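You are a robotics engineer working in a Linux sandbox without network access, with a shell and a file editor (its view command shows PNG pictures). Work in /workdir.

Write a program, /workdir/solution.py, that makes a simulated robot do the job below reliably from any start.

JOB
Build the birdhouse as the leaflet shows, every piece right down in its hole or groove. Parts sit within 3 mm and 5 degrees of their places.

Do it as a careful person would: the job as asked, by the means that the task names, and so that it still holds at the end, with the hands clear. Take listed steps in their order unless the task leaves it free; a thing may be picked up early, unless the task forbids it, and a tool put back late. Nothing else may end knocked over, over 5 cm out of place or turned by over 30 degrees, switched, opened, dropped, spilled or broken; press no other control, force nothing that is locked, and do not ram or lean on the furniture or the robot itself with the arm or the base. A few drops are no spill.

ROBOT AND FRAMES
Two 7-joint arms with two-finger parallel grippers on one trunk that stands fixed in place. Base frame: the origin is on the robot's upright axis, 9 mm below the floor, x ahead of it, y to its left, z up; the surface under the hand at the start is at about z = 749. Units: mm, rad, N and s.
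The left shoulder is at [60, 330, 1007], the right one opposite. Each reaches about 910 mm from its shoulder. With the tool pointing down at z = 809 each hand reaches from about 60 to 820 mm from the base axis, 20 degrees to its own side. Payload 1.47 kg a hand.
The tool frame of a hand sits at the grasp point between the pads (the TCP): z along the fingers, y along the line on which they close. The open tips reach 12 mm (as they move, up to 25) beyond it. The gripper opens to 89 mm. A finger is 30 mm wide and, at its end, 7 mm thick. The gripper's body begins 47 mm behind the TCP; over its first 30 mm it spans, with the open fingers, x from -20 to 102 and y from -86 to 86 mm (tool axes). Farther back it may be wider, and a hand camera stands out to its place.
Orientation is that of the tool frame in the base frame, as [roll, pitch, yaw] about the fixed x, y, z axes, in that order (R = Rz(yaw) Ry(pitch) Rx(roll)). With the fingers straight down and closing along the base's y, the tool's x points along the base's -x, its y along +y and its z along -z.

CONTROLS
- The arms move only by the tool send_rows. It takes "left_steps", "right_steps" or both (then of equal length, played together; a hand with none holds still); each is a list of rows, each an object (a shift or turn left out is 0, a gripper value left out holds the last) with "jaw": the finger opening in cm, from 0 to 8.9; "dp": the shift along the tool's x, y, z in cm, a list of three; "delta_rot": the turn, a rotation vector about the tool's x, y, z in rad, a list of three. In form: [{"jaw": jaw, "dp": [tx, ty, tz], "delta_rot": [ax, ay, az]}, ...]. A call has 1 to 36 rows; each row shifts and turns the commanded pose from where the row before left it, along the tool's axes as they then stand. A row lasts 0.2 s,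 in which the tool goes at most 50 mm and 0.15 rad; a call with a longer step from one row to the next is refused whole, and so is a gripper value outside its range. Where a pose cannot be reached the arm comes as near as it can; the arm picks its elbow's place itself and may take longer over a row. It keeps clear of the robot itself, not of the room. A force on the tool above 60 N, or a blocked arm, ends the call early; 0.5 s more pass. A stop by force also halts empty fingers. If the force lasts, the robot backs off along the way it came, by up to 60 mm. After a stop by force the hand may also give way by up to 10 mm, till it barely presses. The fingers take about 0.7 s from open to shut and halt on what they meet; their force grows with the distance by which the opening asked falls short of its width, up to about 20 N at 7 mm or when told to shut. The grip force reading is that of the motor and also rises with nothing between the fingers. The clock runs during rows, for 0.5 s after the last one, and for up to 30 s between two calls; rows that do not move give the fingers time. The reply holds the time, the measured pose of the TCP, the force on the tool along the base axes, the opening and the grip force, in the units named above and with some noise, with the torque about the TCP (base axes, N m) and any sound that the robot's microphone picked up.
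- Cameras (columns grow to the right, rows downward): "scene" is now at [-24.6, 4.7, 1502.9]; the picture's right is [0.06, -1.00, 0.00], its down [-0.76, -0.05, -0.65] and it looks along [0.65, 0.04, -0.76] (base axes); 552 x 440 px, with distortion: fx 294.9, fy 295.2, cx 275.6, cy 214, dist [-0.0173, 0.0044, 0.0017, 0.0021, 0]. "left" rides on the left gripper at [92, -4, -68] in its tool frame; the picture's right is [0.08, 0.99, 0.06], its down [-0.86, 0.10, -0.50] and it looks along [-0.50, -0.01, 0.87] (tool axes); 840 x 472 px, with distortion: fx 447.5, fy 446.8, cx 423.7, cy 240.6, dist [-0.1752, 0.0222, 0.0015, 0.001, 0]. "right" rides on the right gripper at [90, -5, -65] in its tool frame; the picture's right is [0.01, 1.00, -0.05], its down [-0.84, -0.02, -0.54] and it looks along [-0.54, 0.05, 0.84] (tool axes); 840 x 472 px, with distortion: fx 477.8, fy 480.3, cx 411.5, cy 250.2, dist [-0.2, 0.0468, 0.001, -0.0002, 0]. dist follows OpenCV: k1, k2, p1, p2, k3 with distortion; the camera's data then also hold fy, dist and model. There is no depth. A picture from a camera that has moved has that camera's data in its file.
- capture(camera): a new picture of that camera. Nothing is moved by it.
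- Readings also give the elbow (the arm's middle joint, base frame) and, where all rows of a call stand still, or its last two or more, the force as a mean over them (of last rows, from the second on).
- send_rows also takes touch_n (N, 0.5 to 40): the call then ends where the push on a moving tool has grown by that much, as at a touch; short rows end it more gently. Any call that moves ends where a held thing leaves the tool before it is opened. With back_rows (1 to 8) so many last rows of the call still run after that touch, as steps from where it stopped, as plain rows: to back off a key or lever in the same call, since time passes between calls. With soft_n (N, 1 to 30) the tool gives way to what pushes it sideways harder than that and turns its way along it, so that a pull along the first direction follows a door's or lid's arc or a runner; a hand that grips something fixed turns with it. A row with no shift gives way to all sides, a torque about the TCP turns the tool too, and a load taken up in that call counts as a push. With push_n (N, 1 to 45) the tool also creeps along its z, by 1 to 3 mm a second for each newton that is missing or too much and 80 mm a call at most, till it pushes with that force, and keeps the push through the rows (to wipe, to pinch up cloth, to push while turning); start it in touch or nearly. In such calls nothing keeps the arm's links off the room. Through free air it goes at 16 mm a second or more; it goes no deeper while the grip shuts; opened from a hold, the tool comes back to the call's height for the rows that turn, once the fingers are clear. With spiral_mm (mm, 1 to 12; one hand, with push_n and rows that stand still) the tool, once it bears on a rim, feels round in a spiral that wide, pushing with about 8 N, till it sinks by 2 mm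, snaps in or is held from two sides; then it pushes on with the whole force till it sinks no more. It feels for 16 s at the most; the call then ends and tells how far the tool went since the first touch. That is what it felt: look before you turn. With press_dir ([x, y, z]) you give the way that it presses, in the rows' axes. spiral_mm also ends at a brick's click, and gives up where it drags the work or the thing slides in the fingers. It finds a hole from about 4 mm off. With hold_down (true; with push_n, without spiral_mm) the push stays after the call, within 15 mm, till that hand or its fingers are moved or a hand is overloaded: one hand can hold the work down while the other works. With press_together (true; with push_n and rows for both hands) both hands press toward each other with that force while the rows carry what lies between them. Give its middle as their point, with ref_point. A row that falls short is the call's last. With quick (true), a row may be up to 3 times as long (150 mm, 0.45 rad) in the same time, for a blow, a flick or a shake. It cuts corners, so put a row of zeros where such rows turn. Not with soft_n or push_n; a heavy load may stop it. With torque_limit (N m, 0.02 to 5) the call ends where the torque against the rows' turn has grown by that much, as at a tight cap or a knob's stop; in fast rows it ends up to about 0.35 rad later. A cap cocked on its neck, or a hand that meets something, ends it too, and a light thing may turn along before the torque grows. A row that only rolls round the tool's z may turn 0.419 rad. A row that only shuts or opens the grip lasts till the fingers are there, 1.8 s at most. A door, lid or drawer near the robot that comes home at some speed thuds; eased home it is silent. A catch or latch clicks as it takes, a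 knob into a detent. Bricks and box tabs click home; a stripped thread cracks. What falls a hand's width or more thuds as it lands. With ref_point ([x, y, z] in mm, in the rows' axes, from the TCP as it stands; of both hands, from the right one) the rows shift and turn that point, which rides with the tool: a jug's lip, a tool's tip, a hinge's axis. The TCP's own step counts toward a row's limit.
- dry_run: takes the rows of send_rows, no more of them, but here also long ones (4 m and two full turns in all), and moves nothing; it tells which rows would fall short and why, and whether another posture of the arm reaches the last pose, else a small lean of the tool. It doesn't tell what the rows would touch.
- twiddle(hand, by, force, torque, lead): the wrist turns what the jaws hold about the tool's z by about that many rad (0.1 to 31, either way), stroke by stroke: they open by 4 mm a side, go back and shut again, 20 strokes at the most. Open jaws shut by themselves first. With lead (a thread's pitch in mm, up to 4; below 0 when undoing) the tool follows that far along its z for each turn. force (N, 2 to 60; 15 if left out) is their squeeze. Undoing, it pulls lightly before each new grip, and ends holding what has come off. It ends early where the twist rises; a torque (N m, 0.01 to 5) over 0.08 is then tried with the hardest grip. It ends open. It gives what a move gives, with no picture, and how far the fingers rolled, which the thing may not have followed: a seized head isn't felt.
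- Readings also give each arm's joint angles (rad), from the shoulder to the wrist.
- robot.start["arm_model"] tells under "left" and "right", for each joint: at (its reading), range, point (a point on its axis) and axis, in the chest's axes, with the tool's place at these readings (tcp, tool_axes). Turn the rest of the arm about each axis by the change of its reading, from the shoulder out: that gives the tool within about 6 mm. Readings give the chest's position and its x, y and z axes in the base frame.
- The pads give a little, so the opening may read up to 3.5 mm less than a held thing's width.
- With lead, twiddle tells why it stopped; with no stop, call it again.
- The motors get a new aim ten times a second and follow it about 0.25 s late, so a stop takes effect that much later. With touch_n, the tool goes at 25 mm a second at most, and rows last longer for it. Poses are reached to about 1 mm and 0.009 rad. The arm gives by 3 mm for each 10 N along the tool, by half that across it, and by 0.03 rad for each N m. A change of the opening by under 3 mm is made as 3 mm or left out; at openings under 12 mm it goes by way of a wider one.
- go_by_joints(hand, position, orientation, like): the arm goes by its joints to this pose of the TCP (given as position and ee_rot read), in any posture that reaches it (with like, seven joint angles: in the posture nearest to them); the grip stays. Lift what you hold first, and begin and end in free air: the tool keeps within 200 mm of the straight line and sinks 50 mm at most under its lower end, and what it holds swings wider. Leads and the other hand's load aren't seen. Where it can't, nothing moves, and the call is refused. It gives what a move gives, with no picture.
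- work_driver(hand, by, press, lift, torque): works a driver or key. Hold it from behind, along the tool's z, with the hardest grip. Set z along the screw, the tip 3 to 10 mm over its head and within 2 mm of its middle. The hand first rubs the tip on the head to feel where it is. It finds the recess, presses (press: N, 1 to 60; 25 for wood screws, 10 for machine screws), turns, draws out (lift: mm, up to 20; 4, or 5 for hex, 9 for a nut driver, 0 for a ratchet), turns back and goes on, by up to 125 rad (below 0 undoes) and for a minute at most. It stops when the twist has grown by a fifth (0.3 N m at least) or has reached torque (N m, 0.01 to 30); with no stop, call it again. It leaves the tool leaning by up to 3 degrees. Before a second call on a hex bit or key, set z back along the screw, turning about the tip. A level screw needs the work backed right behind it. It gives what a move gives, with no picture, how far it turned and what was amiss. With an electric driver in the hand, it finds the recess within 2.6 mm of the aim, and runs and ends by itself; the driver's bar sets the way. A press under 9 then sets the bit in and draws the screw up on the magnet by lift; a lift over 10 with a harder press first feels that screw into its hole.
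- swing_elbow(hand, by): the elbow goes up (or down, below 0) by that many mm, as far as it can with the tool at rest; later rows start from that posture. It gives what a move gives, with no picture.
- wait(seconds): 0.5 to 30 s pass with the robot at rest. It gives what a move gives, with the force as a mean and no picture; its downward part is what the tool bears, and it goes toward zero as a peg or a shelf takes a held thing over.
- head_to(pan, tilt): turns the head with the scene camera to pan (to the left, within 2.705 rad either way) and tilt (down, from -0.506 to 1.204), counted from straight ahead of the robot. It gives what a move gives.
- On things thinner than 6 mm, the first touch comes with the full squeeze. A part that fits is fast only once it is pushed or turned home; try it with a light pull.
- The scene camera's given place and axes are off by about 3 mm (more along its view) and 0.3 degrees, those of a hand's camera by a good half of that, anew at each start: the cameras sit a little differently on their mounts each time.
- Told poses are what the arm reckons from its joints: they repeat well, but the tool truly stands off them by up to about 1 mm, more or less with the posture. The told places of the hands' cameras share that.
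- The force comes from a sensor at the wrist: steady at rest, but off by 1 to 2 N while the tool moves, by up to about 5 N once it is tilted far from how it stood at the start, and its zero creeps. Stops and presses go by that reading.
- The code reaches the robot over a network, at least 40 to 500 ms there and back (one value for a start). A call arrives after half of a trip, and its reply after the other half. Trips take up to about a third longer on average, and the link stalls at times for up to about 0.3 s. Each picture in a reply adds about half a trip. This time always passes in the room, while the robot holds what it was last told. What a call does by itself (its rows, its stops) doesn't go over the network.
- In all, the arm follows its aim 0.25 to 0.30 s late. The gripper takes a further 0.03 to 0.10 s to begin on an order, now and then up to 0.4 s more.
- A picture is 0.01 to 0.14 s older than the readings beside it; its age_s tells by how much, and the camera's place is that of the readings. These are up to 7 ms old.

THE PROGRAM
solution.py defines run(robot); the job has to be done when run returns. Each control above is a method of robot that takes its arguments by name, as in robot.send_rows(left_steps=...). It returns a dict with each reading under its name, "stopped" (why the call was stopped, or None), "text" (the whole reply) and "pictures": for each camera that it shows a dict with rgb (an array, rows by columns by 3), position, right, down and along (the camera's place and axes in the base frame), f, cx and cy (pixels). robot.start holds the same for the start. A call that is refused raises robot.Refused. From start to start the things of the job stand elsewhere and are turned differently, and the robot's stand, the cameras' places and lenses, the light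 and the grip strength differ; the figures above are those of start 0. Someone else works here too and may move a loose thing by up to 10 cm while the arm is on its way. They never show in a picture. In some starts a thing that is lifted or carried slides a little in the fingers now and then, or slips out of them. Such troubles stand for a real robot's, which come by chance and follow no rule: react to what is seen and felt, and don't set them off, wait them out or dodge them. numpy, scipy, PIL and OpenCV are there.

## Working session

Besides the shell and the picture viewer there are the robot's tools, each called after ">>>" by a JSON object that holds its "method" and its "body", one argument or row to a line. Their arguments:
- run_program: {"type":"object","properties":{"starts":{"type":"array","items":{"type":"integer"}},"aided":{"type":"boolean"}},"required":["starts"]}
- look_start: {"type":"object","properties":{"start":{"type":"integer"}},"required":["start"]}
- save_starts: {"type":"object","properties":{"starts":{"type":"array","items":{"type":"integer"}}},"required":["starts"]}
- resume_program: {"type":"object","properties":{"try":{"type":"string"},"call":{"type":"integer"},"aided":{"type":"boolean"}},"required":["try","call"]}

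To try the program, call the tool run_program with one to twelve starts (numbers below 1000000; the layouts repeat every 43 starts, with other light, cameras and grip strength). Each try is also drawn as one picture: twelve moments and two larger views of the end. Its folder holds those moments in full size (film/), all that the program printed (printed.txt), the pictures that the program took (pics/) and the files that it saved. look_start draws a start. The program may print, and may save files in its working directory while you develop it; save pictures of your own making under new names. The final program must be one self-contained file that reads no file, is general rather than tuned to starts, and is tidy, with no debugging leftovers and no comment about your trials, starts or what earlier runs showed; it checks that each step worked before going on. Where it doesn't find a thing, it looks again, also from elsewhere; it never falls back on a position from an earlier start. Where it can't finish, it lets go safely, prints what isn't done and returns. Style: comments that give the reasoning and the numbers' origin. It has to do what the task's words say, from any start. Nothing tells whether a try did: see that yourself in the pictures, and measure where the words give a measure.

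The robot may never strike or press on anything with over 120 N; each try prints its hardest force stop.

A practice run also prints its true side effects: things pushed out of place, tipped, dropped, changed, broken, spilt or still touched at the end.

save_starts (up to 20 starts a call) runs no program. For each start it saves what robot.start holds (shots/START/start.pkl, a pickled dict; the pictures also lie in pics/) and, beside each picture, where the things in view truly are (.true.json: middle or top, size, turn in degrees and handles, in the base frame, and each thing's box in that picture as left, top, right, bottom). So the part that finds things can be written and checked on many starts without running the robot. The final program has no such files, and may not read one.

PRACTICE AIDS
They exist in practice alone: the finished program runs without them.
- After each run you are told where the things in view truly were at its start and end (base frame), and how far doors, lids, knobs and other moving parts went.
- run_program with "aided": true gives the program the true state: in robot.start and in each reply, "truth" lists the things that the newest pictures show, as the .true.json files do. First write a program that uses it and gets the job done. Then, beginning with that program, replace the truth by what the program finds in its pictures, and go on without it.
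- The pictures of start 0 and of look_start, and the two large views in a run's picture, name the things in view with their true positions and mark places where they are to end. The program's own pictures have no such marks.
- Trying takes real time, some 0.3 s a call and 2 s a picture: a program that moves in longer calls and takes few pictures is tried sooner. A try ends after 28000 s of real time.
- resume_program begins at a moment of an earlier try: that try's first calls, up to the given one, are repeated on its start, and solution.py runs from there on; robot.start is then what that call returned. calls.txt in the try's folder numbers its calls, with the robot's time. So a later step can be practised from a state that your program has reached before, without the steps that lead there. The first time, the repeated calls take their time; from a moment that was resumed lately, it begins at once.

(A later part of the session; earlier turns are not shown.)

```bash
cd /workdir/dev; cat src/80_job.py
```

```text
# ----------------------------------------------------------------------------------------------
# The job
# ----------------------------------------------------------------------------------------------

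POST_TOP = FLOOR_TOP + 100
# The leaflet's steps 2 to 9 (step 1 is the floor itself). For each piece: how far it goes down
# from where it first meets the house, and each place of its foot on the floor (x, y, z, turn).
STEPS = {
    "post": (13, [(*at, FLOOR_TOP - 13, 0) for at in POST_HOLES]),
    "plain wall": (100, [(0, HOUSE_Y + POST_AT, FLOOR_TOP, 0)]),
    "window wall": (100, [(x, HOUSE_Y, FLOOR_TOP, np.pi / 2) for x in (POST_AT, -POST_AT)]),
    "door wall": (100, [(0, HOUSE_Y - POST_AT, FLOOR_TOP, 0)]),
    "perch": (HOLE_DEPTH, [(*PERCH_HOLE, FLOOR_TOP - HOLE_DEPTH, 0)]),
    "fence": (HOLE_DEPTH, [(*at, FLOOR_TOP - HOLE_DEPTH, 0) for at in FENCE_SLOTS]),
    "ceiling": (8, [(0, HOUSE_Y, POST_TOP, 0)]),
    "roof": (24, [(0, HOUSE_Y, POST_TOP + 9, 0)]),
    "chimney": (12, [(0, HOUSE_Y, POST_TOP + 9 + 88 - 12, 0)]),
}

# Places of the TCP (x, y to its own side, z, lean forward) whose views cover what the arms reach.
SURVEYS = [[(360, 330, 1150, 0.52), (630, 330, 1130, 0.6), (590, 100, 1130, 0.6),
            (390, 100, 1150, 0.55)],
           [(300, 200, 1080, 0.3), (450, 400, 1060, 0.45), (720, 280, 1080, 0.5),
            (520, 60, 1050, 0.4)]]
TOUCH = 6  # N: well above the 2 N that the sensor is off while the tool moves
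LIGHT = 3  # N: the least touch that is felt surely, in slow rows
RUB = 4  # N: the least pressure on a fallen piece that the arm's 1 mm steps never undo
PUSH = 12  # N: enough for a chamfer to bend the arm by half a millimetre, and half the pads' hold
DOWN = 3.5  # mm: a piece measured lower than this is in; on a rim it is at least 7 mm too high
AWKWARD = 7  # from this cost on, two easy moves may be better than the direct one
ROUNDS = 12  # so many moves and tries for each piece


def likeliest(piece, poses, views, others, freedom, expected):
    """Fit the piece from each pose: (support, pose) of the best. Where little of it is in sight,
    the support tends to that of a right pose if these are expected, else to that of a wrong one."""
    results = [(0.0, piece.T)]
    for T in poses:
        copy = piece.at(T)
        fit([copy], views, others, [freedom(copy)] + [Rounding(copy, v) for v in views], 10, 6)
        share, amount = edge_support([copy], views, others)
        results.append((np.average([share, PLAIN if expected else 0.25], weights=[amount, 20]),
                        copy.T))
    return max(results, key=lambda result: result[0])


class Builder:
    def __init__(self, robot):
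        self.robot, self.rig, self.scene = robot, Rig(robot), Scene()
        self.load = None  # the piece that is in a hand
        self.taken = self.grip = None  # the grip on it, as it was taken and as last seen
        self.seats = {}  # for each piece that is built in, its place in the floor's frame
        self.failures = Counter()  # the failed tries with each style of grip, in this step

    # Moving

    def loaded(self, hand):
        return self.load is not None and self.grip.hand == hand

    def mind_load(self):
        if self.load:
            piece, hand = self.load, self.grip.hand
            piece.T = self.rig.tool(hand) @ inv(self.grip.T)
            if self.rig.opening(hand) < 2:
                self.load = None
                raise Lost(piece, "slipped out of the fingers")

    def move(self, hand, poses, step=45, **options):
        stopped = self.rig.move(hand, poses, step, **options)
        if stopped and "as was asked" not in stopped: debug("   stopped", stopped)
        self.mind_load()
        return stopped

    def obstacles(self, hand):
        return self.scene.besides([self.load] * self.loaded(hand)) + self.rig.bodies(OTHER[hand])

    def route(self, hand, end):
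        def bodies_at(T):
            load = [self.load.at(T @ inv(self.grip.T))] if self.loaded(hand) else []
            return arm_bodies(hand, T, self.rig.opening(hand)) + load

        return route(self.scene, hand, self.rig.tool(hand), end, bodies_at, self.obstacles(hand))

    def cross(self, hand, poses):
        """Go through poses in free air."""
        stopped = self.move(hand, poses)
        off = inv(poses[-1]) @ self.rig.tool(hand)
        if norm(off[:3, 3]) > 4 or norm(rotvec(off)) > 0.04: debug("   travel off", hand, off[:3, 3], rotvec(off), poses[-1][:3, 3], self.rig.reading[hand + "_joint angles"])
        self.rig.unwind(hand)
        self.mind_load()
        if stopped or norm(off[:3, 3]) > 15 or norm(rotvec(off)) > 0.15:
            raise Trouble(f"the {hand} arm didn't get where it was sent")

    def descend(self, hand, poses):
        """Go down through the poses by feel; back up and False if something is in the way."""
        start = self.rig.tool(hand)
        if not self.rig.reaches(hand, poses):
            raise Trouble(f"the {hand} arm doesn't reach so far")
        if not self.move(hand, poses, 10, touch_n=TOUCH):
            return True
        debug("   TOUCHED at", self.rig.tool(hand)[:3, 3], "for", poses[-1][:3, 3])
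        passed = [T for T in poses if T[2, 3] > self.rig.tool(hand)[2, 3]]
        self.move(hand, passed[::-1] + [start], 15)
        return False

    def travel(self, hand, end):
        """Go up, across and down to a pose; False if something was felt on the way down."""
        lack, across, down = self.route(hand, end)
        if lack > 0.5: debug("   route lacks", lack)
        if lack > 15 and not self.loaded(OTHER[hand]):
            _, aside, rest = self.route(OTHER[hand], home(OTHER[hand]))
            self.cross(OTHER[hand], aside + rest)
            _, across, down = self.route(hand, end)
        self.cross(hand, across)
        return not down or self.descend(hand, down)

    # Looking

    def sweep(self, places):
        views = []
        for hand in SIDE:
            if not self.loaded(hand):
                for x, y, z, lean in places:
                    self.cross(hand, [pose((x, y * SIDE[hand], z), attitude(-lean * Y, 0))])
                    views.append(self.rig.look(hand))
                self.cross(hand, [home(hand)])
        return views + [self.rig.look("scene")]

    def watch_from(self, hand, point, liking, keep_free=()):
        """Bring the hand to a good vantage on the point; tells whether there was one."""
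        now, things = self.rig.tool(hand), self.obstacles(hand) + list(keep_free)
        found = vantages(self.scene, hand, now, self.rig.lenses[hand], point, things, liking)
        for _, T in itertools.islice(found, 10):
            if T is not now:
                lack, across, down = self.route(hand, T)
                if lack > 10 or not self.rig.reaches(hand, across + down):
                    debug("   vantage refused", lack)
                    continue
                self.cross(hand, across)
                self.move(hand, down)
            self.rig.jaws(hand, 89)
            return True
        return False

    def views_round(self, hand, point, count, earlier=()):
        """Views of a point, each turned as far as may be from the others; the hand ends at home."""
        views = []

        def alike(camera):
            turns = [norm(rotvec(inv(v.T) @ camera)) + norm(v.T[:3, 2] - camera[:3, 2])
                     for v in (*earlier, *views)]
            return 1.5 * (np.pi + 2 - min(turns, default=0))

        while len(views) < count and self.watch_from(hand, point, alike):
            views.append(self.rig.look(hand))
        self.travel(hand, home(hand))
        return views

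    def survey(self):
        rig, scene = self.rig, self.scene
        for hand in SIDE:
            rig.go_by_joints(hand, home(hand), (2.2, 0, 1.55, 0))
        rig.reading = self.robot.head_to(pan=0, tilt=0.9)
        views = self.sweep(SURVEYS[0])
        scene.find_table(views)
        if scene.find_missing(views, (PLAIN + SURE) / 2):
            rig.mounts = settle_mounts(views)
            views += self.sweep(SURVEYS[1])
            for kind in scene.find_missing(views, SURE):
                raise Stuck(f"the {kind} isn't to be seen")
        rig.mounts = settle_mounts(views)
        # Views with the cameras turned other ways tell their errors from the things' places.
        for hand in SIDE:
            views += self.views_round(hand, scene.one("floor").middle + 80 * SIDE[hand] * Y, 3,
                                      [v for v in views if v.camera == hand])
        for _ in range(3):
            scene.calibrate(views)
            rig.mounts = settle_mounts(views)
        for kind in ("perch", "chimney"):  # these may be in their rack, or anywhere else
            goal = scene.one("floor").seat(*STEPS[kind][1][0])
            piece = Thing(kind, goal, scene.scale)
            self.find(piece, goal, views)
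            scene.things.append(piece)
        snap("survey", scene, views)

    def post_observer(self, grip, target, source=None):
        """The working hand's camera can't tell well how the piece sits between the pads, so the
        other hand watches from the side, along the line on which the fingers close."""
        piece, goal, hand = target.piece, target.T, OTHER[grip.hand]
        heights = (0, target.sink + HOVER, target.sink + HOVER + 60)
        needed = [body for T in (shifted(goal, up * Z) for up in heights)
                  for body in grip.bodies(T, OPEN_TO_TAKE) + [piece.at(T)]]
        if source:
            needed += grip.bodies(source.T, 0) + grip.bodies(shifted(source.T, 120 * Z), 0)
        screens = self.scene.besides([piece])
        marks = piece.at(shifted(goal, target.sink * Z)).world(piece.shape.surface_samples(60)[0])
        marks = marks[marks[:, 2] <= np.median(marks[:, 2])]

        def liking(camera):
            sideways = abs(camera[:3, 2] @ (goal @ grip.T)[:3, 1])
            return 2.5 * (1 - sideways) ** 2 + 4 * hidden(camera[:3, 3], marks, screens).mean()

        if not self.watch_from(hand, piece.at(goal).middle + 0.4 * target.sink * Z, liking, needed):
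            debug("   no vantage")
            self.travel(hand, home(hand))

    def find(self, thing, goal, views=None):
        """Look for a thing in the views, or round where it was last; then on all the table; and
        each time more closely where it seems to be."""
        debug("   FIND", thing.kind, thing.middle)
        spot = thing.middle
        for closely, enough in zip((views is None, True, False, True), (0.5, 0.46, 0.46, SURE)):
            spot = np.r_[spot[:2], self.scene.z + 40]
            if views is None:
                views = []
                for hand in SIDE:
                    self.travel(hand, home(hand))
                for hand in SIDE:
                    if closely and not self.loaded(hand):
                        views += self.views_round(hand, spot, 3 if self.load else 2, views)
                views += [self.rig.look("scene")] if closely else self.sweep(sum(SURVEYS, []))
            near = (spot, 220) if closely else None
            found, spot = self.scene.locate(thing, views, near, goal, enough)
            if found:
                return
            views = None
        raise Stuck(f"the {thing.kind} isn't to be seen")

    def carriers(self, stand):
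        """The built-in pieces that a piece touches at the stand, and where in the floor's frame."""
        rim = stand.piece.at(stand.seat).world(stand.piece.shape.edge_samples()[0])
        near = {t: rim[t.at(seat).distance(rim) < 2] for t, seat in self.seats.items()
                if self.scene.base[t] is stand.base}
        return {t: points for t, points in near.items() if len(points)}

    def aim(self, stand):
        """The stand's pose, as the pieces that carry it have shifted in their 0.5 mm of play."""
        carriers = self.carriers(stand)
        if not carriers:
            return stand.T
        drawn = apply(stand.base.T, np.vstack(list(carriers.values())))
        seen = np.vstack([apply(t.T @ inv(self.seats[t]), p) for t, p in carriers.items()])
        return level_move(drawn, seen) @ stand.T

    def seen_in_fingers(self, views, lowest):
        """The load's pose: as it was taken, unless the views clearly show that it has slid."""
        piece, tool, others = self.load, views[0].tool, self.scene.besides([self.load])

        def best(poses, expected):
            # Flat pads leave it free only to shift in their plane and to swing about their normal.
            shift, swing = (0.8, 0.02) if expected else (2, 0.05)
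            spread = (shift, 0.5, shift, 0.008, swing, 0.01)
            poses = [T for T in poses if piece.at(T).corners[:, 2].min() > lowest - 7]
            return likeliest(piece, poses, views, others, lambda t: Freedom([t], tool, spread),
                             expected)

        def slid(downs, swings):
            return [shifted(tool @ pose(R=rot(swing * Y)) @ inv(self.taken.T), -down * Z)
                    for down in downs for swing in swings]

        as_taken = tool @ inv(self.taken.T)
        kept = best([as_taken] + [piece.T] * int(apart(piece, as_taken) > 4), True)
        moved = best(slid(range(-14, 48, 4), [0]), False)
        if max(kept[0], moved[0]) < 0.5:
            swings = (0.12, -0.12, 0.25, -0.25, 0.4, -0.4)
            moved = best(slid(range(0, 32, 6), swings) + [moved[1]], False)
        debug("   in fingers", kept[0], moved[0], "SLID" * int(moved[0] > kept[0] + CLEARLY))
        return moved[1] if moved[0] > kept[0] + CLEARLY else kept[1]

    def measure(self, stand):
        """See how the load sits in the fingers, and where the things are that it goes on."""
        scene, piece, hand = self.scene, self.load, self.grip.hand
        views = [self.rig.look(hand), self.rig.look(OTHER[hand])]
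        if stand.base is not scene.table:
            group = scene.group(stand.base)
            before = carried(group, group[0].T)
            # All is reckoned against the working hand, so the other has the errors of both.
            freedoms = [Freedom(views[1:], views[1].tool, (0.8, 0.8, 0.8, 0.0015, 0.0015, 0.0015)),
                        on_table(group, 2, 0.015, 1)]
            fit(group, views, scene.things, freedoms, 12, 6)
            freedoms += [on_table([t], 0.4, 0.4 / t.shape.high[0]) for t in self.carriers(stand)]
            fit(group, views, scene.things, freedoms, 5)
            share = edge_support(group, views, scene.things)[0]
            debug("   base", share, group[0].middle - before[0].middle)
            if share < SURE:
                snap("lost", scene, views)
                adopt(group, before)
                raise Lost(stand.base, "isn't where it was")
        piece.T = self.seen_in_fingers(views, piece.at(stand.T).corners[:, 2].min())
        self.grip = self.grip.at(inv(piece.T) @ views[0].tool)
        debug("   measure slid", apply(piece.T, self.taken.T[:3, 3]) - views[0].tool[:3, 3], np.degrees(rotvec(piece.T @ self.taken.T @ inv(views[0].tool))), "err", piece.T[:3, 3] - self.aim(stand)[:3, 3], np.degrees(rotvec(piece.T @ inv(self.aim(stand)))))
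        snap("measure", scene, views)

    def sits(self, stand):
        """Whether the stand's piece is seen to sit right down at it."""
        scene, piece = self.scene, stand.piece
        group, others = scene.group(stand.base), scene.besides([piece])
        views = [self.rig.look(hand) for hand in SIDE]

        def in_its_hole(thing):
            return on_table([thing], 0.5, 0.6 / thing.shape.high[0], 2, 0.02)

        for again in (False, True):
            if again:
                views = self.views_round("left", piece.middle, 1)
                views += self.views_round("right", piece.middle, 2, views)
            fit(group, views, scene.things, [on_table(group, 2, 0.015, 0.3)] + arm_errors(views), 10)
            goal = self.aim(stand)
            share, T = likeliest(piece, [goal], views, others, in_its_hole, True)
            rival, raised = likeliest(piece, [shifted(goal, up * Z) for up in (4, 8, 13)], views,
                                      others, in_its_hole, False)
            T = raised if rival > share + CLEARLY else T
            debug("   check", share, rival, T[:3, 3] - goal[:3, 3], np.degrees(rotvec(T @ inv(goal))))
            snap("check", scene, views)
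            if max(share, rival) > LIKELY and T[2, 3] - goal[2, 3] < 2.8 and tilt_of(T) < 0.08:
                piece.T = level_move(piece.at(goal).corners, piece.at(T).corners) @ goal
                return True
        return False

    # Handling

    def take(self, grip, stand):
        rig, scene, hand, piece = self.rig, self.scene, grip.hand, stand.piece
        tips = grip.bodies(stand.T, 0)[0].corners[:, 2].min()

        def above(z):
            return within_reach(hand, shifted(stand.T @ grip.T, (z - tips) * Z))

        def look():
            if not scene.track(piece, [rig.look(hand)]) or apart(piece, planned) > 6:
                raise Lost(piece, "isn't where it was")

        def go_down(poses):
            if not self.descend(hand, poses):
                self.failures[grip.style] += 1
                raise Lost(piece, "or something near it was in the fingers' way")

        planned = piece.T
        self.travel(hand, above(max(scene.z + CRUISE, stand.top + 30)))
        rig.jaws(hand, grip.width + stand.play)
        look()
        go_down([above(stand.top + 15)])
        look()
        tool = in_steps(rig.tool(hand), rig.tool(hand), stand.T @ grip.T)
        go_down([shifted(tool, round(stand.top + 2 - tips) * Z), tool])
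        rig.jaws(hand, 0)
        debug("   grip", rig.opening(hand), grip.width, rig.reading[hand + "_contact_force"], "off", rig.tool(hand)[:3, 3] - (stand.T @ grip.T)[:3, 3])
        if not -3.6 < rig.opening(hand) - grip.width < 2.5:  # the pads give by up to 3.5 mm
            self.failures[grip.style] += 1
            self.leave(hand, grip.width + stand.play)
            raise Lost(piece, "wasn't gripped well")
        piece.T = stand.T
        self.load, self.taken = piece, grip.at(inv(piece.T) @ rig.tool(hand))
        self.grip = self.taken
        scene.base.pop(piece, None)
        self.move(hand, [shifted(rig.tool(hand), (stand.sink + 8) * Z)], 5)

    def insert(self, stand):
        """Put the load right down at the stand."""
        rig, piece, hand, sink = self.rig, self.load, self.grip.hand, stand.sink

        def error():
            return piece.T[:3, 3] - self.aim(stand)[:3, 3]

        def line_up(height):
            for _ in range(3):
                tool = rig.tool(hand)
                better = in_steps(tool, piece.T, shifted(self.aim(stand), height * Z))
                if np.allclose(better[:2], tool[:2], atol=1e-3) and abs(error()[2] - height) < 2:
                    break
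                self.move(hand, [better], 8)

        def lower(height, step, **options):
            return self.move(hand, [shifted(rig.tool(hand), (height - error()[2]) * Z)], step,
                             **options)

        def push_down():
            # Slowly where it may meet something. The arm gives, so the aim lies under the seat.
            for height, step in [(sink - 5, 1.5), (5, 4)] * int(sink > 20) + [(-2.5, 1.5), (-6, 1)]:
                bears = error()[2] < DOWN and rig.force(hand)[2] > free + 2
                if not bears and error()[2] > height and lower(height, step, touch_n=PUSH):
                    break
            debug("   down", error(), rig.reading[hand + "_contact_force"], bool(rig.reading["stopped"]))
            self.measure(stand)

        for _ in range(2):  # a load that has slid hangs lower, and may touch on the first way down
            arrived = self.travel(hand, shifted(self.aim(stand) @ self.grip.T, (sink + HOVER) * Z))
            self.measure(stand)
            if arrived:
                break
        else:
            raise Lost(stand.base, "or something on it was in the way")
        for force in (10, 16, 22):
            if (norm(rotvec(inv(self.taken.T) @ self.grip.T)) > 0.1
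                    and not Station(self.scene, [stand]).best(self.grip)[1]):
                break
            if error()[2] < sink + 2:
                lower(sink + 4, 6)
            if norm(error()[:2]) > 3:
                line_up(max(error()[2], sink + 10))
            line_up(sink + 4)
            self.measure(stand)
            if error()[2] > sink + 1:
                line_up(sink + 4)
            debug("   error", error(), np.degrees(rotvec(piece.T @ inv(self.aim(stand)))))
            free = rig.force(hand)[2]
            push_down()
            if error()[2] > DOWN and sink:
                rig.press(hand, [{}, {}], force, spiral_mm=6)
                self.mind_load()
                debug("   FELT", error(), rig.reading["stopped"])
                push_down()
            if error()[2] < DOWN:
                return
            debug("   MISSED")
        lower(sink + 10, 6)
        raise Trouble(f"the {piece.kind} doesn't go in")

    def leave(self, hand, opening):
        """Let go, and draw the fingers straight up."""
        self.load = None
        self.rig.jaws(hand, max(13, opening))  # under 12 mm, the jaws would go by way of more
        self.move(hand, [within_reach(hand, shifted(self.rig.tool(hand), up * Z))
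                         for up in (20, 40, 60, 90)], 20)

    def tip_up(self, hand, tools, wall):
        """Make a tipping stroke, and shift the wall's top till it is seen to stand plumb."""
        rig = self.rig
        rig.send(hand, rows_through(tools[0], [shifted(tools[1], -0.4 * Z)], 4))
        debug("   flush", rig.force(hand), rig.tool(hand)[:3, 3] - tools[1][:3, 3])
        rig.send(hand, rows_through(tools[1], tools[2:], 5))  # only once the pad has its hold
        debug("   end", rig.force(hand), rig.tool(hand)[:3, 3] - tools[-1][:3, 3])
        for _ in range(2):
            poses = [shifted(wall.T, off * wall.T[:3, 1]) for off in (0, 3, -3, 6, -6)]
            share, T = likeliest(wall, poses, [rig.look(hand)], [],
                                 lambda t: on_table([t], 4, 0.03, 0.3, 0.06), False)
            debug("   plumb", share, 2 * (wall.middle[2] - self.scene.z) * T[2, 1] * T[:3, 1], wall.at(T).middle - wall.middle)
            if share > LIKELY:
                by = 2 * (wall.middle[2] - self.scene.z) * T[2, 1] * T[:3, 1]
                self.move(hand, [shifted(rig.tool(hand), by)], 2)

    def rearrange(self, piece):
        """Slide a fallen piece clear, or tip it up if it is a wall; False if there is no way."""
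        rig, slides = self.rig, Slides(self.scene, piece)
        stroke = piece.kind in WALLS and raising(slides) or slides.into_the_open()
        if not stroke:
            return False
        hand, tools, opening, outcome, tips = stroke
        debug(" STROKE", hand, len(tools), opening, "tip" if tips else "slide", piece.middle, piece.at(outcome).middle)
        rig.jaws(hand, opening)
        if (self.travel(hand, shifted(tools[0], 7 * Z))
                and self.move(hand, [shifted(tools[0], -8 * Z)], 0.7, touch_n=LIGHT)):
            debug("   touched", rig.tool(hand)[:3, 3] - tools[0][:3, 3])
            piece.T = outcome
            if tips:
                self.tip_up(hand, tools, piece)
            else:
                rig.press(hand, rows_through(tools[0], tools, 3), RUB)
            self.move(hand, [shifted(rig.tool(hand), 8 * Z)], 1)
        self.travel(hand, home(hand))
        return True

    # Building

    def destination(self, scene, piece, place):
        floor = scene.one("floor")
        return leaving(scene, piece, floor, floor.seat(*place), STEPS[piece.kind][0] * scene.scale)

    def choose(self, pieces, target):
        """The next move. A piece that is still held goes to the target, or else is set aside."""
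        if self.load:
            options = [] if self.failures[self.grip.style] else [target.best(self.grip)]
            if not options or not options[0][1]:
                options = [station.best(self.grip) for station in parkings(self.scene, self.load)]
            cost, stand = min(options, key=lambda option: option[0], default=(np.inf, None))
            return Plan(cost, self.grip, None, stand)
        source = taking(self.scene, pieces)
        plan = direct(source, target, self.failures)
        if plan.cost > AWKWARD:
            other = detour(source, target, self.failures)
            return other if other.cost < plan.cost else plan
        return plan

    def carry_out(self, plan):
        _, grip, source, target = plan
        debug(" plan", plan.cost, grip.style, "to", target.base.kind, target.T[:3, 3], "play", source and source.play, "t", self.rig.reading["time"])
        try:
            self.post_observer(grip, target, source)
            if source:
                self.take(grip, source)
            self.insert(target)
        except Trouble as trouble:
            self.failures[grip.style] += not isinstance(trouble, Lost)
            raise
        if target.base.kind.endswith("rack"):
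            self.scene.base[self.load] = target.base
        self.leave(grip.hand, self.rig.opening(grip.hand) + target.play)

    def clear_ahead(self, kind):
        """Move a loose piece now if, when its turn comes, the house would bar the way to it."""
        scene, piece = self.scene, self.scene.one(kind)
        before = list(STEPS)[:list(STEPS).index(kind)]
        house = [Thing(name, scene.one("floor").seat(*place), scene.scale)
                 for name in before for place in STEPS[name][1]]
        later = scene.with_things([t for t in scene.things if t.kind not in before] + house)
        source = taking(later, [piece])
        cost = next(cheapest(grips(kind, piece.scale), lambda g: source.best(g)[0]), NO_PLAN)[0]
        if cost > 3.5:
            target = self.destination(later, piece, STEPS[kind][1][0])
            plan = detour(taking(scene, [piece]), target, self.failures)
            debug("clear ahead", kind, cost, plan.cost)
            if plan.cost < direct(source, target, self.failures).cost + 1:
                self.carry_out(plan)

    def put_in(self, kind, place):
        """One round at building a piece in: a move, or the sight of it in its place (True)."""
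        scene, goal = self.scene, self.scene.one("floor").seat(*place)
        loose = sorted((t for t in scene.all(kind) if t not in self.seats),
                       key=lambda t: (t in scene.base, apart(t, goal)))
        piece = loose[0]
        target = self.destination(scene, piece, place)
        if not self.load and apart(piece, goal) < 10:
            stand = min(target.stands, key=lambda stand: norm(rotvec(inv(stand.T) @ piece.T)))
            if self.sits(stand):
                self.seats[piece], scene.base[piece] = stand.seat, stand.base
                return True
            self.find(piece, goal)
        plan = self.choose(loose if piece in scene.base else [piece], target)
        if not plan.target and not self.load and piece not in scene.base and self.rearrange(piece):
            self.find(piece, goal)
            return False
        if not plan.target:
            plan = self.choose(loose, target)
        if not plan.target:
            raise Stuck(f"no hand can bring the {kind} to its place")
        self.carry_out(plan)
        return False

    def persist(self, action, goal):
        """Repeat the action till it tells that it is done, and look for what gets lost."""
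        lost = None
        self.failures.clear()
        for _ in range(ROUNDS):
            try:
                if lost:
                    self.find(lost, self.scene.one("floor").seat(*goal))
                    lost = None
                if action():
                    return
            except Trouble as trouble:
                debug("   TROUBLE", trouble)
                print(f"{trouble}; trying again")
                lost = trouble.thing if isinstance(trouble, Lost) else lost
        raise Stuck("too many tries have failed")

    def build(self):
        self.survey()
        for kind in ("perch", "chimney"):
            self.persist(lambda: self.clear_ahead(kind) or True, STEPS[kind][1][0])
        for kind, (_, places) in STEPS.items():
            for place in places:
                debug(kind, place[:2])
                self.persist(lambda: self.put_in(kind, place), place)
        debug("DONE")

    def withdraw(self):
        """Put down what is held, and take the hands clear."""
        if self.load:
            hand = self.grip.hand
            tool = self.rig.tool(hand)
            self.rig.move(hand, [shifted(tool, (self.scene.z - tool[2, 3]) * Z)], 5, touch_n=TOUCH)
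            self.leave(hand, self.rig.opening(hand) + OPEN_TO_LEAVE)
        for hand in SIDE:
            self.travel(hand, home(hand))

    def undone(self):
        return [kind for kind, (_, places) in STEPS.items()
                if sum(t.kind == kind for t in self.seats) < len(places)]


def run(robot):
    builder = Builder(robot)
    try:
        builder.build()
        print("The birdhouse is built.")
    except (Stuck, Trouble, robot.Refused) as reason:
        debug("GAVE UP", reason)
        print(f"Stopped, as {reason}. Not built in: {', '.join(builder.undone())}.")
    with contextlib.suppress(Trouble, robot.Refused):
        builder.withdraw()
```

```bash
cd /workdir/dev; cat src/60_plans.py src/65_strokes.py
```

```text
# ----------------------------------------------------------------------------------------------
# Planning: what the arms reach, how to hold each piece, and the way there
# ----------------------------------------------------------------------------------------------

SIDE = {"left": 1, "right": -1}
OTHER = {"left": "right", "right": "left"}
# From the arm's model: the lengths from shoulder to elbow and on to the wrist's centre, which
# lies 247 mm behind the TCP and 76 mm off the tool's axis.
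UPPER_ARM, LOWER_ARM, WRIST_BACK, WRIST_OFF = 297.7, 351.1, 247, 76
ELBOW_OFF = 0.177  # the angle by which the elbow lies off the upper arm's axis
MOST_TWIST = 2.5  # beyond this roll of the hand, the arm takes up contorted postures
CRUISE = 165  # over the table: above anything that can be moved about (posts in their rack: 145)


def shoulder(hand):
    return np.array([60, 330 * SIDE[hand], 1007])


def wrist(hand, T):
    flange = T[:3, 3] - WRIST_BACK * T[:3, 2]
    to = shoulder(hand) - flange
    return flange + WRIST_OFF * unit(to - (to @ T[:3, 2]) * T[:3, 2])


def spare_reach(hand, T):
    return UPPER_ARM + LOWER_ARM - norm(wrist(hand, T) - shoulder(hand))


def within_reach(hand, T):
    """The pose, drawn level toward the shoulder as far as it must be."""
    for _ in range(4):
        inward = unit((shoulder(hand) - T[:3, 3]) * (1, 1, 0))
        T = shifted(T, max(0, 3 - spare_reach(hand, T)) * inward)
    return T


def attitude(tilt, heading):
    """A tool that points down, its camera on the side of the heading, and is then tilted."""
    return rot(tilt) @ rot(heading * Z) @ np.diag([1.0, -1, -1])


def split_attitude(hand, T):
    """Tilt, heading and twist. The twist is 0 with the camera turned away from the shoulder, and
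    the heading is counted so that the camera never swings through the shoulder's side."""
    tilt = turn_between(-Z, T[:3, 2])
    outward = azimuth(T[:3, 3] - WRIST_BACK * T[:3, 2] - shoulder(hand))
    twist = wrap(azimuth(rot(-tilt) @ T[:3, 0]) - outward)
    return tilt, outward + twist, twist


def strain(hand, T):
    """How awkward a pose is for the arm: near 0 if easy, infinite if out of its reach."""
    spare, twist = spare_reach(hand, T), abs(split_attitude(hand, T)[2])
    if not 2 < spare < 500 or twist > MOST_TWIST:
        return np.inf
    crossing = max(0, -SIDE[hand] * apply(T, -WRIST_BACK * Z)[1])  # into the other arm's room
    return (2 * np.exp(-spare / 15) + np.exp((spare - 480) / 30) + 0.6 * (twist / MOST_TWIST) ** 4
            + (crossing / 220) ** 2)


def arm_bodies(hand, T, opening):
    """The hand and the forearm, with the elbow taken to stand upward."""
    centre = wrist(hand, T)
    back = shoulder(hand) - centre
    across = unit(np.cross(Z, back))
    along = rot(-corner_angle(LOWER_ARM, norm(back), UPPER_ARM) * across) @ unit(back)
    return [Thing("hand", T, shape=bulk_shape(round(opening))),
            Thing("arm", pose(centre, np.c_[np.cross(across, along), across, along]), 1, FOREARM)]


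def cheapest(options, surcharge):
    """Yield options, given as (cost, option), by cost plus surcharge, which is slow to find."""
    heap = [(cost, i, False, option) for i, (cost, option) in enumerate(options) if cost < np.inf]
    heapq.heapify(heap)
    while heap:
        cost, i, final, option = heapq.heappop(heap)
        if cost == np.inf:
            return
        if final:
            yield cost, option
        else:
            heapq.heappush(heap, (cost + surcharge(option), i, True, option))


# How each piece can be held: the bearing of the line on which the fingers close, the width there,
# a cost, the points to hold it at and how far the fingertips may reach past them, the best first.
WALL_HOLDS = [(90, 6, 0, [(x, 0, 80) for x in (0, 14, -14, 24, -24)], (20, 8))]
HOLDS = {
    "post": [(0, 24, 0, [(0, 0, z) for z in (88, 76, 100, 60)], (20, 9, 2))],
    "plain wall": WALL_HOLDS, "window wall": WALL_HOLDS, "door wall": WALL_HOLDS,
    "perch": [(0, 28, 0, [(0, 0, 50)], (17, 10, 3)), (0, 10, 3, [(0, 0, 20)], (8, 2))],
    "fence": [(90, 8, 0, [(x, 0, 38) for x in (0, 16, -16, 24, -24)], (14, 8, 3)),
              (0, 60, 0.6, [(0, y, 38) for y in (0, 6, -6, 10, -10)], (16, 8, 1, -6))],
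    "ceiling": [(0, 30, 0, [(0, 0, 23)], (10, 5))],
    "roof": [(0, 22, 0, [(0, y, 78) for y in (0, 20, -20)], (10, 5))],
    "chimney": [(0, 26, 0, [(0, 0, 43)], (17, 9, 2)), (0, 22, 3, [(0, 0, 22)], (8, 1))],
}
# Leans of the tool against the piece, about the closing line; those over 1 are for fallen pieces.
LEANS = [0] + [side * lean for lean in (0.15, 0.3, 0.5, 0.65, 0.8, 1.05, 1.3, 1.57, 1.9, 2.3)
               for side in (1, -1)]
HOVER = 16  # a piece is brought so far above where it goes in, which clears the posts' 8 mm pegs
OPEN_TO_TAKE, OPEN_TO_LEAVE = 14, 7  # the jaws' opening beyond the piece's width
SLOT_PLAY = 0.07  # rad: a wall has 1 mm of play in its 14 mm deep slot

Plan = namedtuple("Plan", "cost grip source target")
NO_PLAN = Plan(np.inf, None, None, None)


class Grip:
    """T is the tool's pose in the piece's frame. Grips of one style differ only by a shift."""

    def __init__(self, hand, T, width, style):
        self.hand, self.T, self.width, self.style = hand, T, width, style

    def at(self, T):
        return Grip(self.hand, T, self.width, self.style)

    def bodies(self, T, play):
        """The arm, with the piece at T and the jaws play wider than it."""
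        return arm_bodies(self.hand, T @ self.T, self.width + play)


@lru_cache(None)
def grips(kind, scale):
    """Each way to hold a piece by which the pads alone touch it: (cost, grip)."""
    piece, found = Thing(kind, pose(), scale), []
    for bearing, width, extra, points, pasts in HOLDS[kind]:
        width = width * scale
        for point, past, lean in itertools.product(np.array(points), pasts, LEANS):
            R = attitude(0 * Z, np.radians(bearing + 90)) @ rot(lean * Y)
            T = pose(scale * point + (past - finger_reach(width)) * R[:, 2], R)
            # A fingertip is as wide as the door's hole, and would wedge in the middle of it.
            if kind == "door wall" and norm(point + past / scale * R[:, 2] - DOOR_HOLE * Z) < 13:
                continue
            if Thing("hand", T, shape=bulk_shape(round(width + 4))).gap(piece, 2) > 1.2:
                cost = extra + norm(point - points[0]) / 25 + (pasts[0] - past) / 10
                found += [(cost + 1.5 * min(abs(lean), 1.05),
                           Grip(hand, T, width, (hand, width, lean))) for hand in SIDE]
    return found


def crowding(scene, bodies, things, least, enough):
    """A cost for coming near things or the room's walls; infinite nearer than least."""
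    room = scene.clearance(bodies, things, enough)
    if room < least:
        return np.inf
    return 3 * (least / room - least / enough) + max(0, scene.overhang(bodies[0])) / 10


class Stand:
    """A pose in which a piece is taken or left. It moves with its base; sink is how far the piece
    is down in its hole there, and play how much wider than it the jaws are opened."""

    def __init__(self, piece, base, T, sink, play, cost):
        self.piece, self.base, self.seat = piece, base, inv(base.T) @ T
        self.sink, self.play, self.cost = sink, play, cost
        self.top = piece.at(T).corners[:, 2].max()

    @property
    def T(self):
        return self.base.T @ self.seat


class Station:
    """A choice of stands."""

    def __init__(self, scene, stands):
        self.scene, self.stands, self.known = scene, stands, {}

    def best(self, grip):
        """The stand that suits the grip best: (cost, stand)."""
        def awkwardness(stand):
            tool = stand.T @ grip.T
            if tool[2, 2] > -0.4:
                return np.inf
            # The way must be upright till the piece is out of its hole, or the fingers over it.
            tips = apply(tool, finger_reach(grip.width) * Z)[2]
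            lift = max(stand.sink + HOVER, stand.top + 3 - tips)
            return stand.cost + strain(grip.hand, shifted(tool, lift * Z))

        def closeness(stand):
            bodies = grip.bodies(stand.T, stand.play)
            bodies.append(bodies[0].at(shifted(bodies[0].T, 15 * Z)))
            return crowding(self.scene, bodies, self.scene.besides([stand.piece]), 1.8, 25)

        if grip not in self.known:
            options = [(awkwardness(stand), stand) for stand in self.stands]
            self.known[grip] = next(cheapest(options, closeness), (np.inf, None))
        return self.known[grip]


def taking(scene, pieces, parked=None):
    """The station for taking one of the pieces from where it is, or from a stand."""
    stands = []
    for piece in pieces:
        base = piece.at(parked.T) if parked else piece
        sink = parked.sink if parked else HOLE_DEPTH * (piece in scene.base)
        ways = [(0, OPEN_TO_TAKE, 0), (0, OPEN_TO_LEAVE, 1.5)]
        if piece.kind in WALLS:  # tipped in its slot by the closing jaws, it is 25 mm nearer
            ways += [(k * SLOT_PLAY, OPEN_TO_TAKE + 200 * abs(k) * SLOT_PLAY, 2 * k * k)
                     for k in (1, -1, 1.5, -1.5)]
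        spin = azimuth(base.T[2, :2]) if piece.kind == "perch" else 0  # gives a level diameter
        stands += [Stand(piece, base, T @ pose(R=rot(tip * X)), sink, play, cost)
                   for T in likenesses(piece, base.T @ level(0, 0, 0, spin))
                   for tip, play, cost in ways]
    return Station(scene, stands)


def leaving(scene, piece, base, T, sink, cost=0.0):
    """The station for leaving the piece on a base, at the pose T or one like it."""
    return Station(scene, [Stand(piece, base, like, sink, OPEN_TO_LEAVE, cost)
                           for like in likenesses(piece, T)])


def parkings(scene, piece):
    """The stations at which the piece can be set aside: in its rack, or on the table."""
    stations = [leaving(scene, piece, rack, T, HOLE_DEPTH) for rack, T in scene.free_seats(piece)]
    if piece.kind in WALLS:  # it might fall flat, and is too wide for the jaws then
        return stations
    grid = scene.grid(scene.z + 5, 20).reshape(-1, 3)
    room = np.min([scene.inland(grid)] + [t.distance(grid) for t in scene.besides([piece])], 0)
    far = np.max([norm((grid - shoulder(hand))[:, :2]) for hand in SIDE], 0)
    costs = 30 / np.maximum(room - piece.radius, 1) + far / 500
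    rests = scene.rests(piece)
    lying = min(rests, key=lambda T: piece.at(T).middle[2])
    rests = rests[:1] + [lying] * int(tilt_of(piece.T) > 0.3 and tilt_of(lying) > 1)
    for _ in range(4):
        spot, cost = grid[costs.argmin()], costs.min()
        costs[norm(grid - spot) < 100] = np.inf
        for rest in rests * int(cost < 6):
            centred = shifted(rest, -piece.at(rest).middle * (1, 1, 0))
            stations += [leaving(scene, piece, scene.table, level(*spot[:2], 0, yaw) @ centred, 0,
                                 cost) for yaw in yaws(piece, rest)]
    return stations


def direct(source, target, failures):
    """The best plan from one station to another; failures counts the failed tries by style."""
    def surcharge(grip):
        first, second = sorted((target, source), key=lambda station: grip not in station.known)
        cost = first.best(grip)[0]
        return cost + second.best(grip)[0] if cost < np.inf else cost

    piece = source.stands[0].piece
    options = [(cost + 1.5 * failures[grip.style], grip)
               for cost, grip in grips(piece.kind, piece.scale)]
    for cost, grip in cheapest(options, surcharge):
        return Plan(cost, grip, source.best(grip)[1], target.best(grip)[1])
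    return NO_PLAN


def detour(source, target, failures):
    """The best plan to set a piece aside, so that another grip or the other hand can go on."""
    piece = source.stands[0].piece
    for _, grip in grips(piece.kind, piece.scale):  # known beforehand, these rule most grips out
        source.best(grip), target.best(grip)
    stations = parkings(source.scene, piece)
    upright = [station for station in stations if tilt_of(station.stands[0].T) < 0.1]

    def onward(plan):
        parked = taking(target.scene, [plan.source.piece], plan.target)
        cost = direct(parked, target, failures).cost
        if cost == np.inf and min(tilt_of(plan.source.T), tilt_of(plan.target.T)) > 1:
            cost = 10 + min(direct(parked, station, failures).cost for station in upright[::3])
        return cost

    firsts = sorted((direct(source, station, failures) for station in stations),
                    key=lambda plan: plan.cost)
    totals = (plan._replace(cost=plan.cost + onward(plan)) for plan in firsts if plan.grip)
    return min(itertools.islice((plan for plan in totals if plan.cost < np.inf), 14),
               key=lambda plan: plan.cost, default=NO_PLAN)


def route(scene, hand, start, end, bodies_at, things):
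    """The way up, across and down that is as low and direct as leaves 30 mm of room.

    Returns how much room it lacks, the poses up and across, and those down."""
    (tilt0, heading0, _), (tilt1, heading1, _) = (split_attitude(hand, T) for T in (start, end))
    a, b = start[:3, 3], end[:3, 3]
    hang = max(T[2, 3] - body.corners[:, 2].min() for T in (start, end) for body in bodies_at(T))
    room_a, room_b = (scene.clearance(bodies_at(T), things, 30) for T in (start, end))
    count = int(max(norm((b - a)[:2]) / 40,
                    (abs(heading1 - heading0) + norm(tilt1 - tilt0)) / 0.135)) + 1
    best = (np.inf,)
    for rise, bow in sorted(itertools.product((0, 30, 70, 120, 180), (0, 80, 180)), key=sum):
        z = max(a[2], b[2], scene.z + CRUISE + hang) + rise
        way = [shifted(start, h * Z) for h in np.arange(40, z - a[2], 40)]
        for u in np.linspace(0, 1, count + 1):
            p = np.r_[(a + u * (b - a))[:2], z] - bow * np.sin(np.pi * u) * X
            way.append(pose(p, attitude(tilt0 + u * (tilt1 - tilt0),
                                        heading0 + u * (heading1 - heading0))))
        aloft = len(way)
        way += [shifted(end, h * Z) for h in np.arange(0, z - b[2] - 0.1, 40)[::-1]]
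        way = [within_reach(hand, T) for T in way]
        lack = 0
        for T in way:  # near its ends the way can't have more room than they have
            wanted = min(30, 0.6 * room_a + 0.1 * norm((T[:3, 3] - a)[:2]),
                         0.6 * room_b + 0.1 * norm((T[:3, 3] - b)[:2]))
            lack = max(lack, wanted - scene.clearance(bodies_at(T), things, wanted))
            if lack >= best[0]:
                break
        else:
            best = (lack, way[:aloft], way[aloft:])
        if lack < 0.5:
            break
    return best


def vantages(scene, hand, now, lens, point, things, liking):
    """Tool poses from which the hand's camera (lens, in the tool frame) sees a point, the best
    first. liking gives a cost for each pose of the camera; the pose now is also considered."""
    tools = [now] if unit(apply(inv(now @ lens), point))[2] > 0.96 else []
    for bearing, steep, far, roll in itertools.product(
            np.arange(20) * np.pi / 10, (0.5, 0.7, 0.95, 1.25), (290, 350, 420, 500), range(4)):
        R = rot(bearing * Z) @ rot((np.pi / 2 + steep) * Y) @ rot(roll * np.pi / 2 * Z)
        tools.append(pose(point - far * R[:, 2], R) @ inv(lens))
    options = []
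    for T in tools:
        if T[2, 2] < -0.5 and spare_reach(hand, T) > 25:
            far = norm((T @ lens)[:3, 3] - point)
            effort = norm(T[:3, 3] - now[:3, 3]) / 800 + 0.3 * (T is not now)
            options.append((strain(hand, T) + 2 * (1 + T[2, 2]) + far / 150 + effort, T))

    def surcharge(T):
        bodies = arm_bodies(hand, T, 89)
        if min(body.corners[:, 2].min() for body in bodies) < scene.z + CRUISE - 10:
            return np.inf
        arms = [t for t in things if t.kind in ("hand", "arm")]
        cost = crowding(scene, bodies, arms, 45, 90)
        if cost < np.inf:
            cost += crowding(scene, bodies, [t for t in things if t not in arms], 25, 40)
        return cost + liking(T @ lens) if cost < np.inf else cost

    return cheapest(options, surcharge)


# ----------------------------------------------------------------------------------------------
# Planning for a fallen piece that no grip suits: it is slid clear under the fingertips. A flat
# wall is too wide for the jaws; it is slid up to a block's side and tipped up against it.
# ----------------------------------------------------------------------------------------------

# The tool's poses, the jaws' opening meanwhile, the pose in which the piece should end, and
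# whether it is tipped or slid.
Stroke = namedtuple("Stroke", "hand tools opening outcome tips")
NO_STROKE = (np.inf, None)
RUN_UP = 9  # mm between a wall and its block, and the finger and the wall, before the tipping


def height_map(things, points):
    """The height of the things over each of the points, or else its own."""
    flat = points.reshape(-1, 3)
    eye, heights = flat.mean(0) + 1e5 * Z, flat[:, 2].copy()
    for thing in things:
        near = norm((flat - thing.middle)[:, :2]) < thing.radius
        entries = thing.shape.entries(thing.local(eye), thing.local(flat[near])).min(1)
        heights[near] = np.maximum(heights[near], eye[2] - 1e5 * entries)
    return heights.reshape(points.shape[:-1])


def pressings(spot, heading, opening):
    """Tool poses with the fingertips on a spot: (cost, pose)."""
    leans = [0 * Y] + [lean * axis for axis in ((Y,) if opening else (X, Y))
                       for lean in (0.3, -0.3, 0.6, -0.6)]
    for k, lean in itertools.product(range(8), leans):
        R = attitude(0 * Z, heading + k * np.pi / 4) @ rot(lean)
        corners = hand_shape(opening).corners @ R.T
        lowest = corners[corners[:, 2] < corners[:, 2].min() + 0.1].mean(0)
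        yield 3 * norm(lean), pose(spot - lowest, R)


def best_stroke(scene, piece, options):
    """Of the options, each a cost and a stroke on the piece, the one that the arm does best."""
    def closeness(stroke):
        bodies = [body for T in stroke.tools[:-1:2] + stroke.tools[-1:]
                  for body in arm_bodies(stroke.hand, shifted(T, 4 * Z), stroke.opening)]
        return crowding(scene, bodies, scene.besides([piece]), 3, 4)

    return next(cheapest([(cost + max(strain(s.hand, shifted(T, 20 * Z))
                                      for T in s.tools[:-1:5] + s.tools[-1:]), s)
                          for cost, s in options], closeness), NO_STROKE)


class Slides:
    """A lattice of turns and shifts of a lying piece, with the cost of the best way to each."""
    # The fingertips can turn it only while it slides: by 0.01 rad for each mm.
    STEP, TURNS, SPAN = 8, 72, 36

    def __init__(self, scene, piece):
        self.scene, self.piece = scene, piece
        foot, half = np.r_[piece.middle[:2], scene.z], self.SPAN * self.STEP + 160
        grid = plane_grid(foot - half, foot + half, scene.z, 2)
        heights = np.where(scene.inland(grid) > -25, height_map(scene.besides([piece]), grid), 1e4)
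        self.top = height_map([piece], grid[norm(grid - foot) < 8]).max()

        @lru_cache(None)
        def distances(z):
            inside, outside = (cv2.distanceTransform(side.astype(np.uint8), cv2.DIST_L2, 5)
                               for side in (heights > z, heights <= z))
            return 2 * (outside - inside)

        def room(offset, z):
            """At each shift, how far a point so far off the middle is from anything over z."""
            u, v = np.round(offset[:2] / 2).astype(int) + 80
            return distances(2 * round(z / 2))[u::4, v::4][:2 * self.SPAN + 1, :2 * self.SPAN + 1]

        rim = piece.world(piece.shape.edge_samples()[0][::9])
        turned = [(rim - foot) @ self.move((k, 0, 0))[:3, :3].T for k in range(self.TURNS)]
        self.room, self.room_below = (
            np.array([np.min([room(p, scene.z + 3 + aloft * max(p[2], 0)) for p in points], 0)
                      for points in turned]) for aloft in (1, 0))
        self.room_above = room(0 * Z, self.top + 45)  # where the gripper's body begins
        toll = 0.3 * np.exp(-np.maximum(self.room, -20) / 2) + np.exp(2 - self.room_above / 10)
        turn, i, j = np.mgrid[-1:2, -1:2, -1:2]
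        self.steps = np.where(i | j, 0.05 * np.hypot(i, j) + 0.03 * np.abs(turn), 1e9)
        self.costs, before = np.full(toll.shape, 1e9), None
        self.costs[0, self.SPAN, self.SPAN] = 0
        toll[:, 0] = toll[:, :, 0] = 1e9  # only the turns go round
        toll[toll > 100] = 1e9
        while not np.array_equal(self.costs, before):
            before = self.costs
            nearest = ndimage.grey_erosion(before, structure=-self.steps, mode="wrap")
            self.costs = np.minimum(before, nearest + toll)
        self.costs[self.costs >= 1e9] = np.inf

    def move(self, node):
        shift = self.STEP * (np.array(node[1:]) - self.SPAN)
        turned = level(*self.piece.middle + np.r_[shift, 0], 2 * np.pi * node[0] / self.TURNS)
        return turned @ pose(-self.piece.middle)

    def node(self, middle, turn):
        i, j = np.round((middle - self.piece.middle)[:2] / self.STEP).astype(int) + self.SPAN
        inside = 0 <= min(i, j) <= max(i, j) <= 2 * self.SPAN
        return (round(turn / (2 * np.pi) * self.TURNS) % self.TURNS, i * inside, j * inside)

    def stroke(self, node):
        """The best stroke toward a node. It ends early if the piece slides off something."""
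        way = [node]
        while self.costs[way[-1]] > 0:
            around = (np.argwhere(self.steps) - 1 + way[-1]) % self.costs.shape
            way.append(tuple(around[(self.costs[tuple(around.T)] + self.steps.ravel()).argmin()]))
        way.reverse()
        if len(way) < 2 or min(self.room[n] for n in way) < min(self.room[way[0]], 0) - 2:
            return NO_STROKE
        piece, options = self.piece, []
        if self.room_below[way[0]] < -4:
            way = way[:1 + np.argmax([self.room_below[n] > 8 or n == node for n in way])]
        moves, spot = [self.move(n) for n in way], np.r_[piece.middle[:2], self.top]
        for opening in (50, 0):  # set apart, the fingertips turn it better
            for cost, T in pressings(spot, azimuth(piece.T[:3, 2]), opening):
                both = spot + np.outer((-1, 1), T[:3, 1]) * (opening / 2 + 8)
                if not opening or np.abs(piece.distance(both)).max() < 5:
                    tools, outcome = [M @ T for M in moves], moves[-1] @ piece.T
                    options += [(cost + (not opening), Stroke(hand, tools, opening, outcome, False))
                                for hand in SIDE]
        return best_stroke(self.scene, piece, options)

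    def into_the_open(self):
        """The best stroke to a place where a hand has more room."""
        free = np.minimum(self.room_below, self.room_above - 50)
        shifts = self.STEP * (np.moveaxis(np.indices(free.shape[1:]), 0, -1) - self.SPAN)
        far = np.min([norm(shifts + (self.piece.middle - shoulder(hand))[:2]) for hand in SIDE], 0)
        costs = self.costs + 60 / np.clip(free, 0.1, 40) + np.exp((far - 680) / 50)
        costs[(free < 2) | (norm(shifts) < 20)] = np.inf
        options = []
        for _ in range(12):
            node = np.unravel_index(costs.argmin(), costs.shape)
            options.append((costs[node], node))
            costs[:, norm(shifts - shifts[node[1:]]) < 40] = np.inf
        for _, node in cheapest(options, lambda node: self.stroke(node)[0]):
            return self.stroke(node)[1]
        return None


def hinges(block, z):
    """Frames along the foot of a block's sides, x pointing into it: (cost, frame). The block
    resists a push best in the middle of a side."""
    for k in range(4):
        depth, length = np.roll(block.scale * block.shape.high[:2], k)
        T = level(*block.T[:2, 3], z, azimuth(block.T[:3, 0]) + k * np.pi / 2)
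        for y in np.arange(20 - length, length - 20, 12):
            yield 5 * (y / length) ** 2, T @ pose((-depth, y, 0))


def tipping(scene, wall, hinge, edge):
    """The stroke that pushes a flat wall up to a hinge and tips it upright. edge is the direction,
    in the wall's frame, of the edge that it will stand on."""
    length, thickness = wall.scale * np.abs([edge, Y]) @ (wall.shape.high - wall.shape.low)
    up = np.sign(wall.T[2, 1]) * Y
    flat = (pose((-length / 2, 0, thickness / 2), np.array([edge, np.cross(up, edge), up]))
            @ pose(-wall.scale * wall.shape.middle))
    # Its foot backs away from the block by its thickness as it turns.
    moves = [hinge @ pose(-thickness * np.sin(a) * X, rot(a * Y))
             for a in np.radians(np.arange(0, 91, 10))]
    if scene.clearance([wall.at(M @ flat) for M in moves[::3]], scene.besides([wall]), 0) < -1:
        return NO_STROKE
    # The block slides at 2 N, so up to 50 degrees the wall is held only while it is pushed on.
    moves = [shifted(M, 1.9 * min(i, 5) * hinge[:3, 0]) for i, M in enumerate(moves)]
    # Only rubber grips the edge well enough: the tool leans, so that the pad of its rear finger
    # leads, aimed 3 mm into the wall. It ends upright, or its tip would squirt the wall away.
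    leans, opening, options = [0.3] * 7 + [0.22, 0.14, 0.06, 0], 20, []
    points = [apply(M, (3 - length, 0, 2.2)) for M in [hinge @ pose(-3.5 * RUN_UP * X)] + moves]
    points[-1] += 3 * hinge[:3, 0]  # the edge creeps so far under the finger meanwhile
    for side, hand in itertools.product((1, -1), SIDE):
        corner = (0, -side * opening / 2, finger_reach(opening))
        turns = [hinge[:3, :3] @ attitude(-lean * Y, side * np.pi / 2) for lean in leans]
        tools = [pose(p - R @ corner, R) for p, R in zip(points, turns)]
        options.append((0, Stroke(hand, tools, opening, moves[-1] @ flat, True)))
    return best_stroke(scene, wall, options)


def raising(slides):
    """The next stroke to stand a wall up: on its foot if it may be, else on a side."""
    scene, wall, options = slides.scene, slides.piece, []
    edges = [(0, -Z), (4, X), (4, -X)] + [(0, Z)] * (wall.kind == "plain wall")
    for block in map(scene.one, ("floor", "post rack", "wall rack")):
        for (cost, hinge), (extra, edge) in itertools.product(hinges(block, scene.z), edges):
            middle = apply(hinge, -(wall.scale * wall.shape.middle[2] + RUN_UP) * X + 3 * Z)
            turn = wrap(azimuth(hinge[:3, 0]) - azimuth(wall.T[:3, :3] @ edge))
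            off, node = (wall.middle - middle) @ hinge[:3, :3], slides.node(middle, turn)
            if (np.abs([*off, turn]) < (RUN_UP + 1, 9, 3, 0.3)).all():  # it lies there already
                node, hinge = None, hinge @ pose(off[1] * Y)
            options.append((cost + extra + (3 + slides.costs[node] if node else 0),
                            (node, hinge, edge)))

    def strokes():
        for cost, (node, hinge, edge) in cheapest(options, lambda option: 0):
            more, stroke = tipping(scene, wall, hinge, edge)
            if node and stroke:
                cost, (more, stroke) = cost + more, slides.stroke(node)
            if stroke:
                yield cost + more, stroke

    return min(itertools.islice(strokes(), 8), key=lambda option: option[0], default=NO_STROKE)[1]
```

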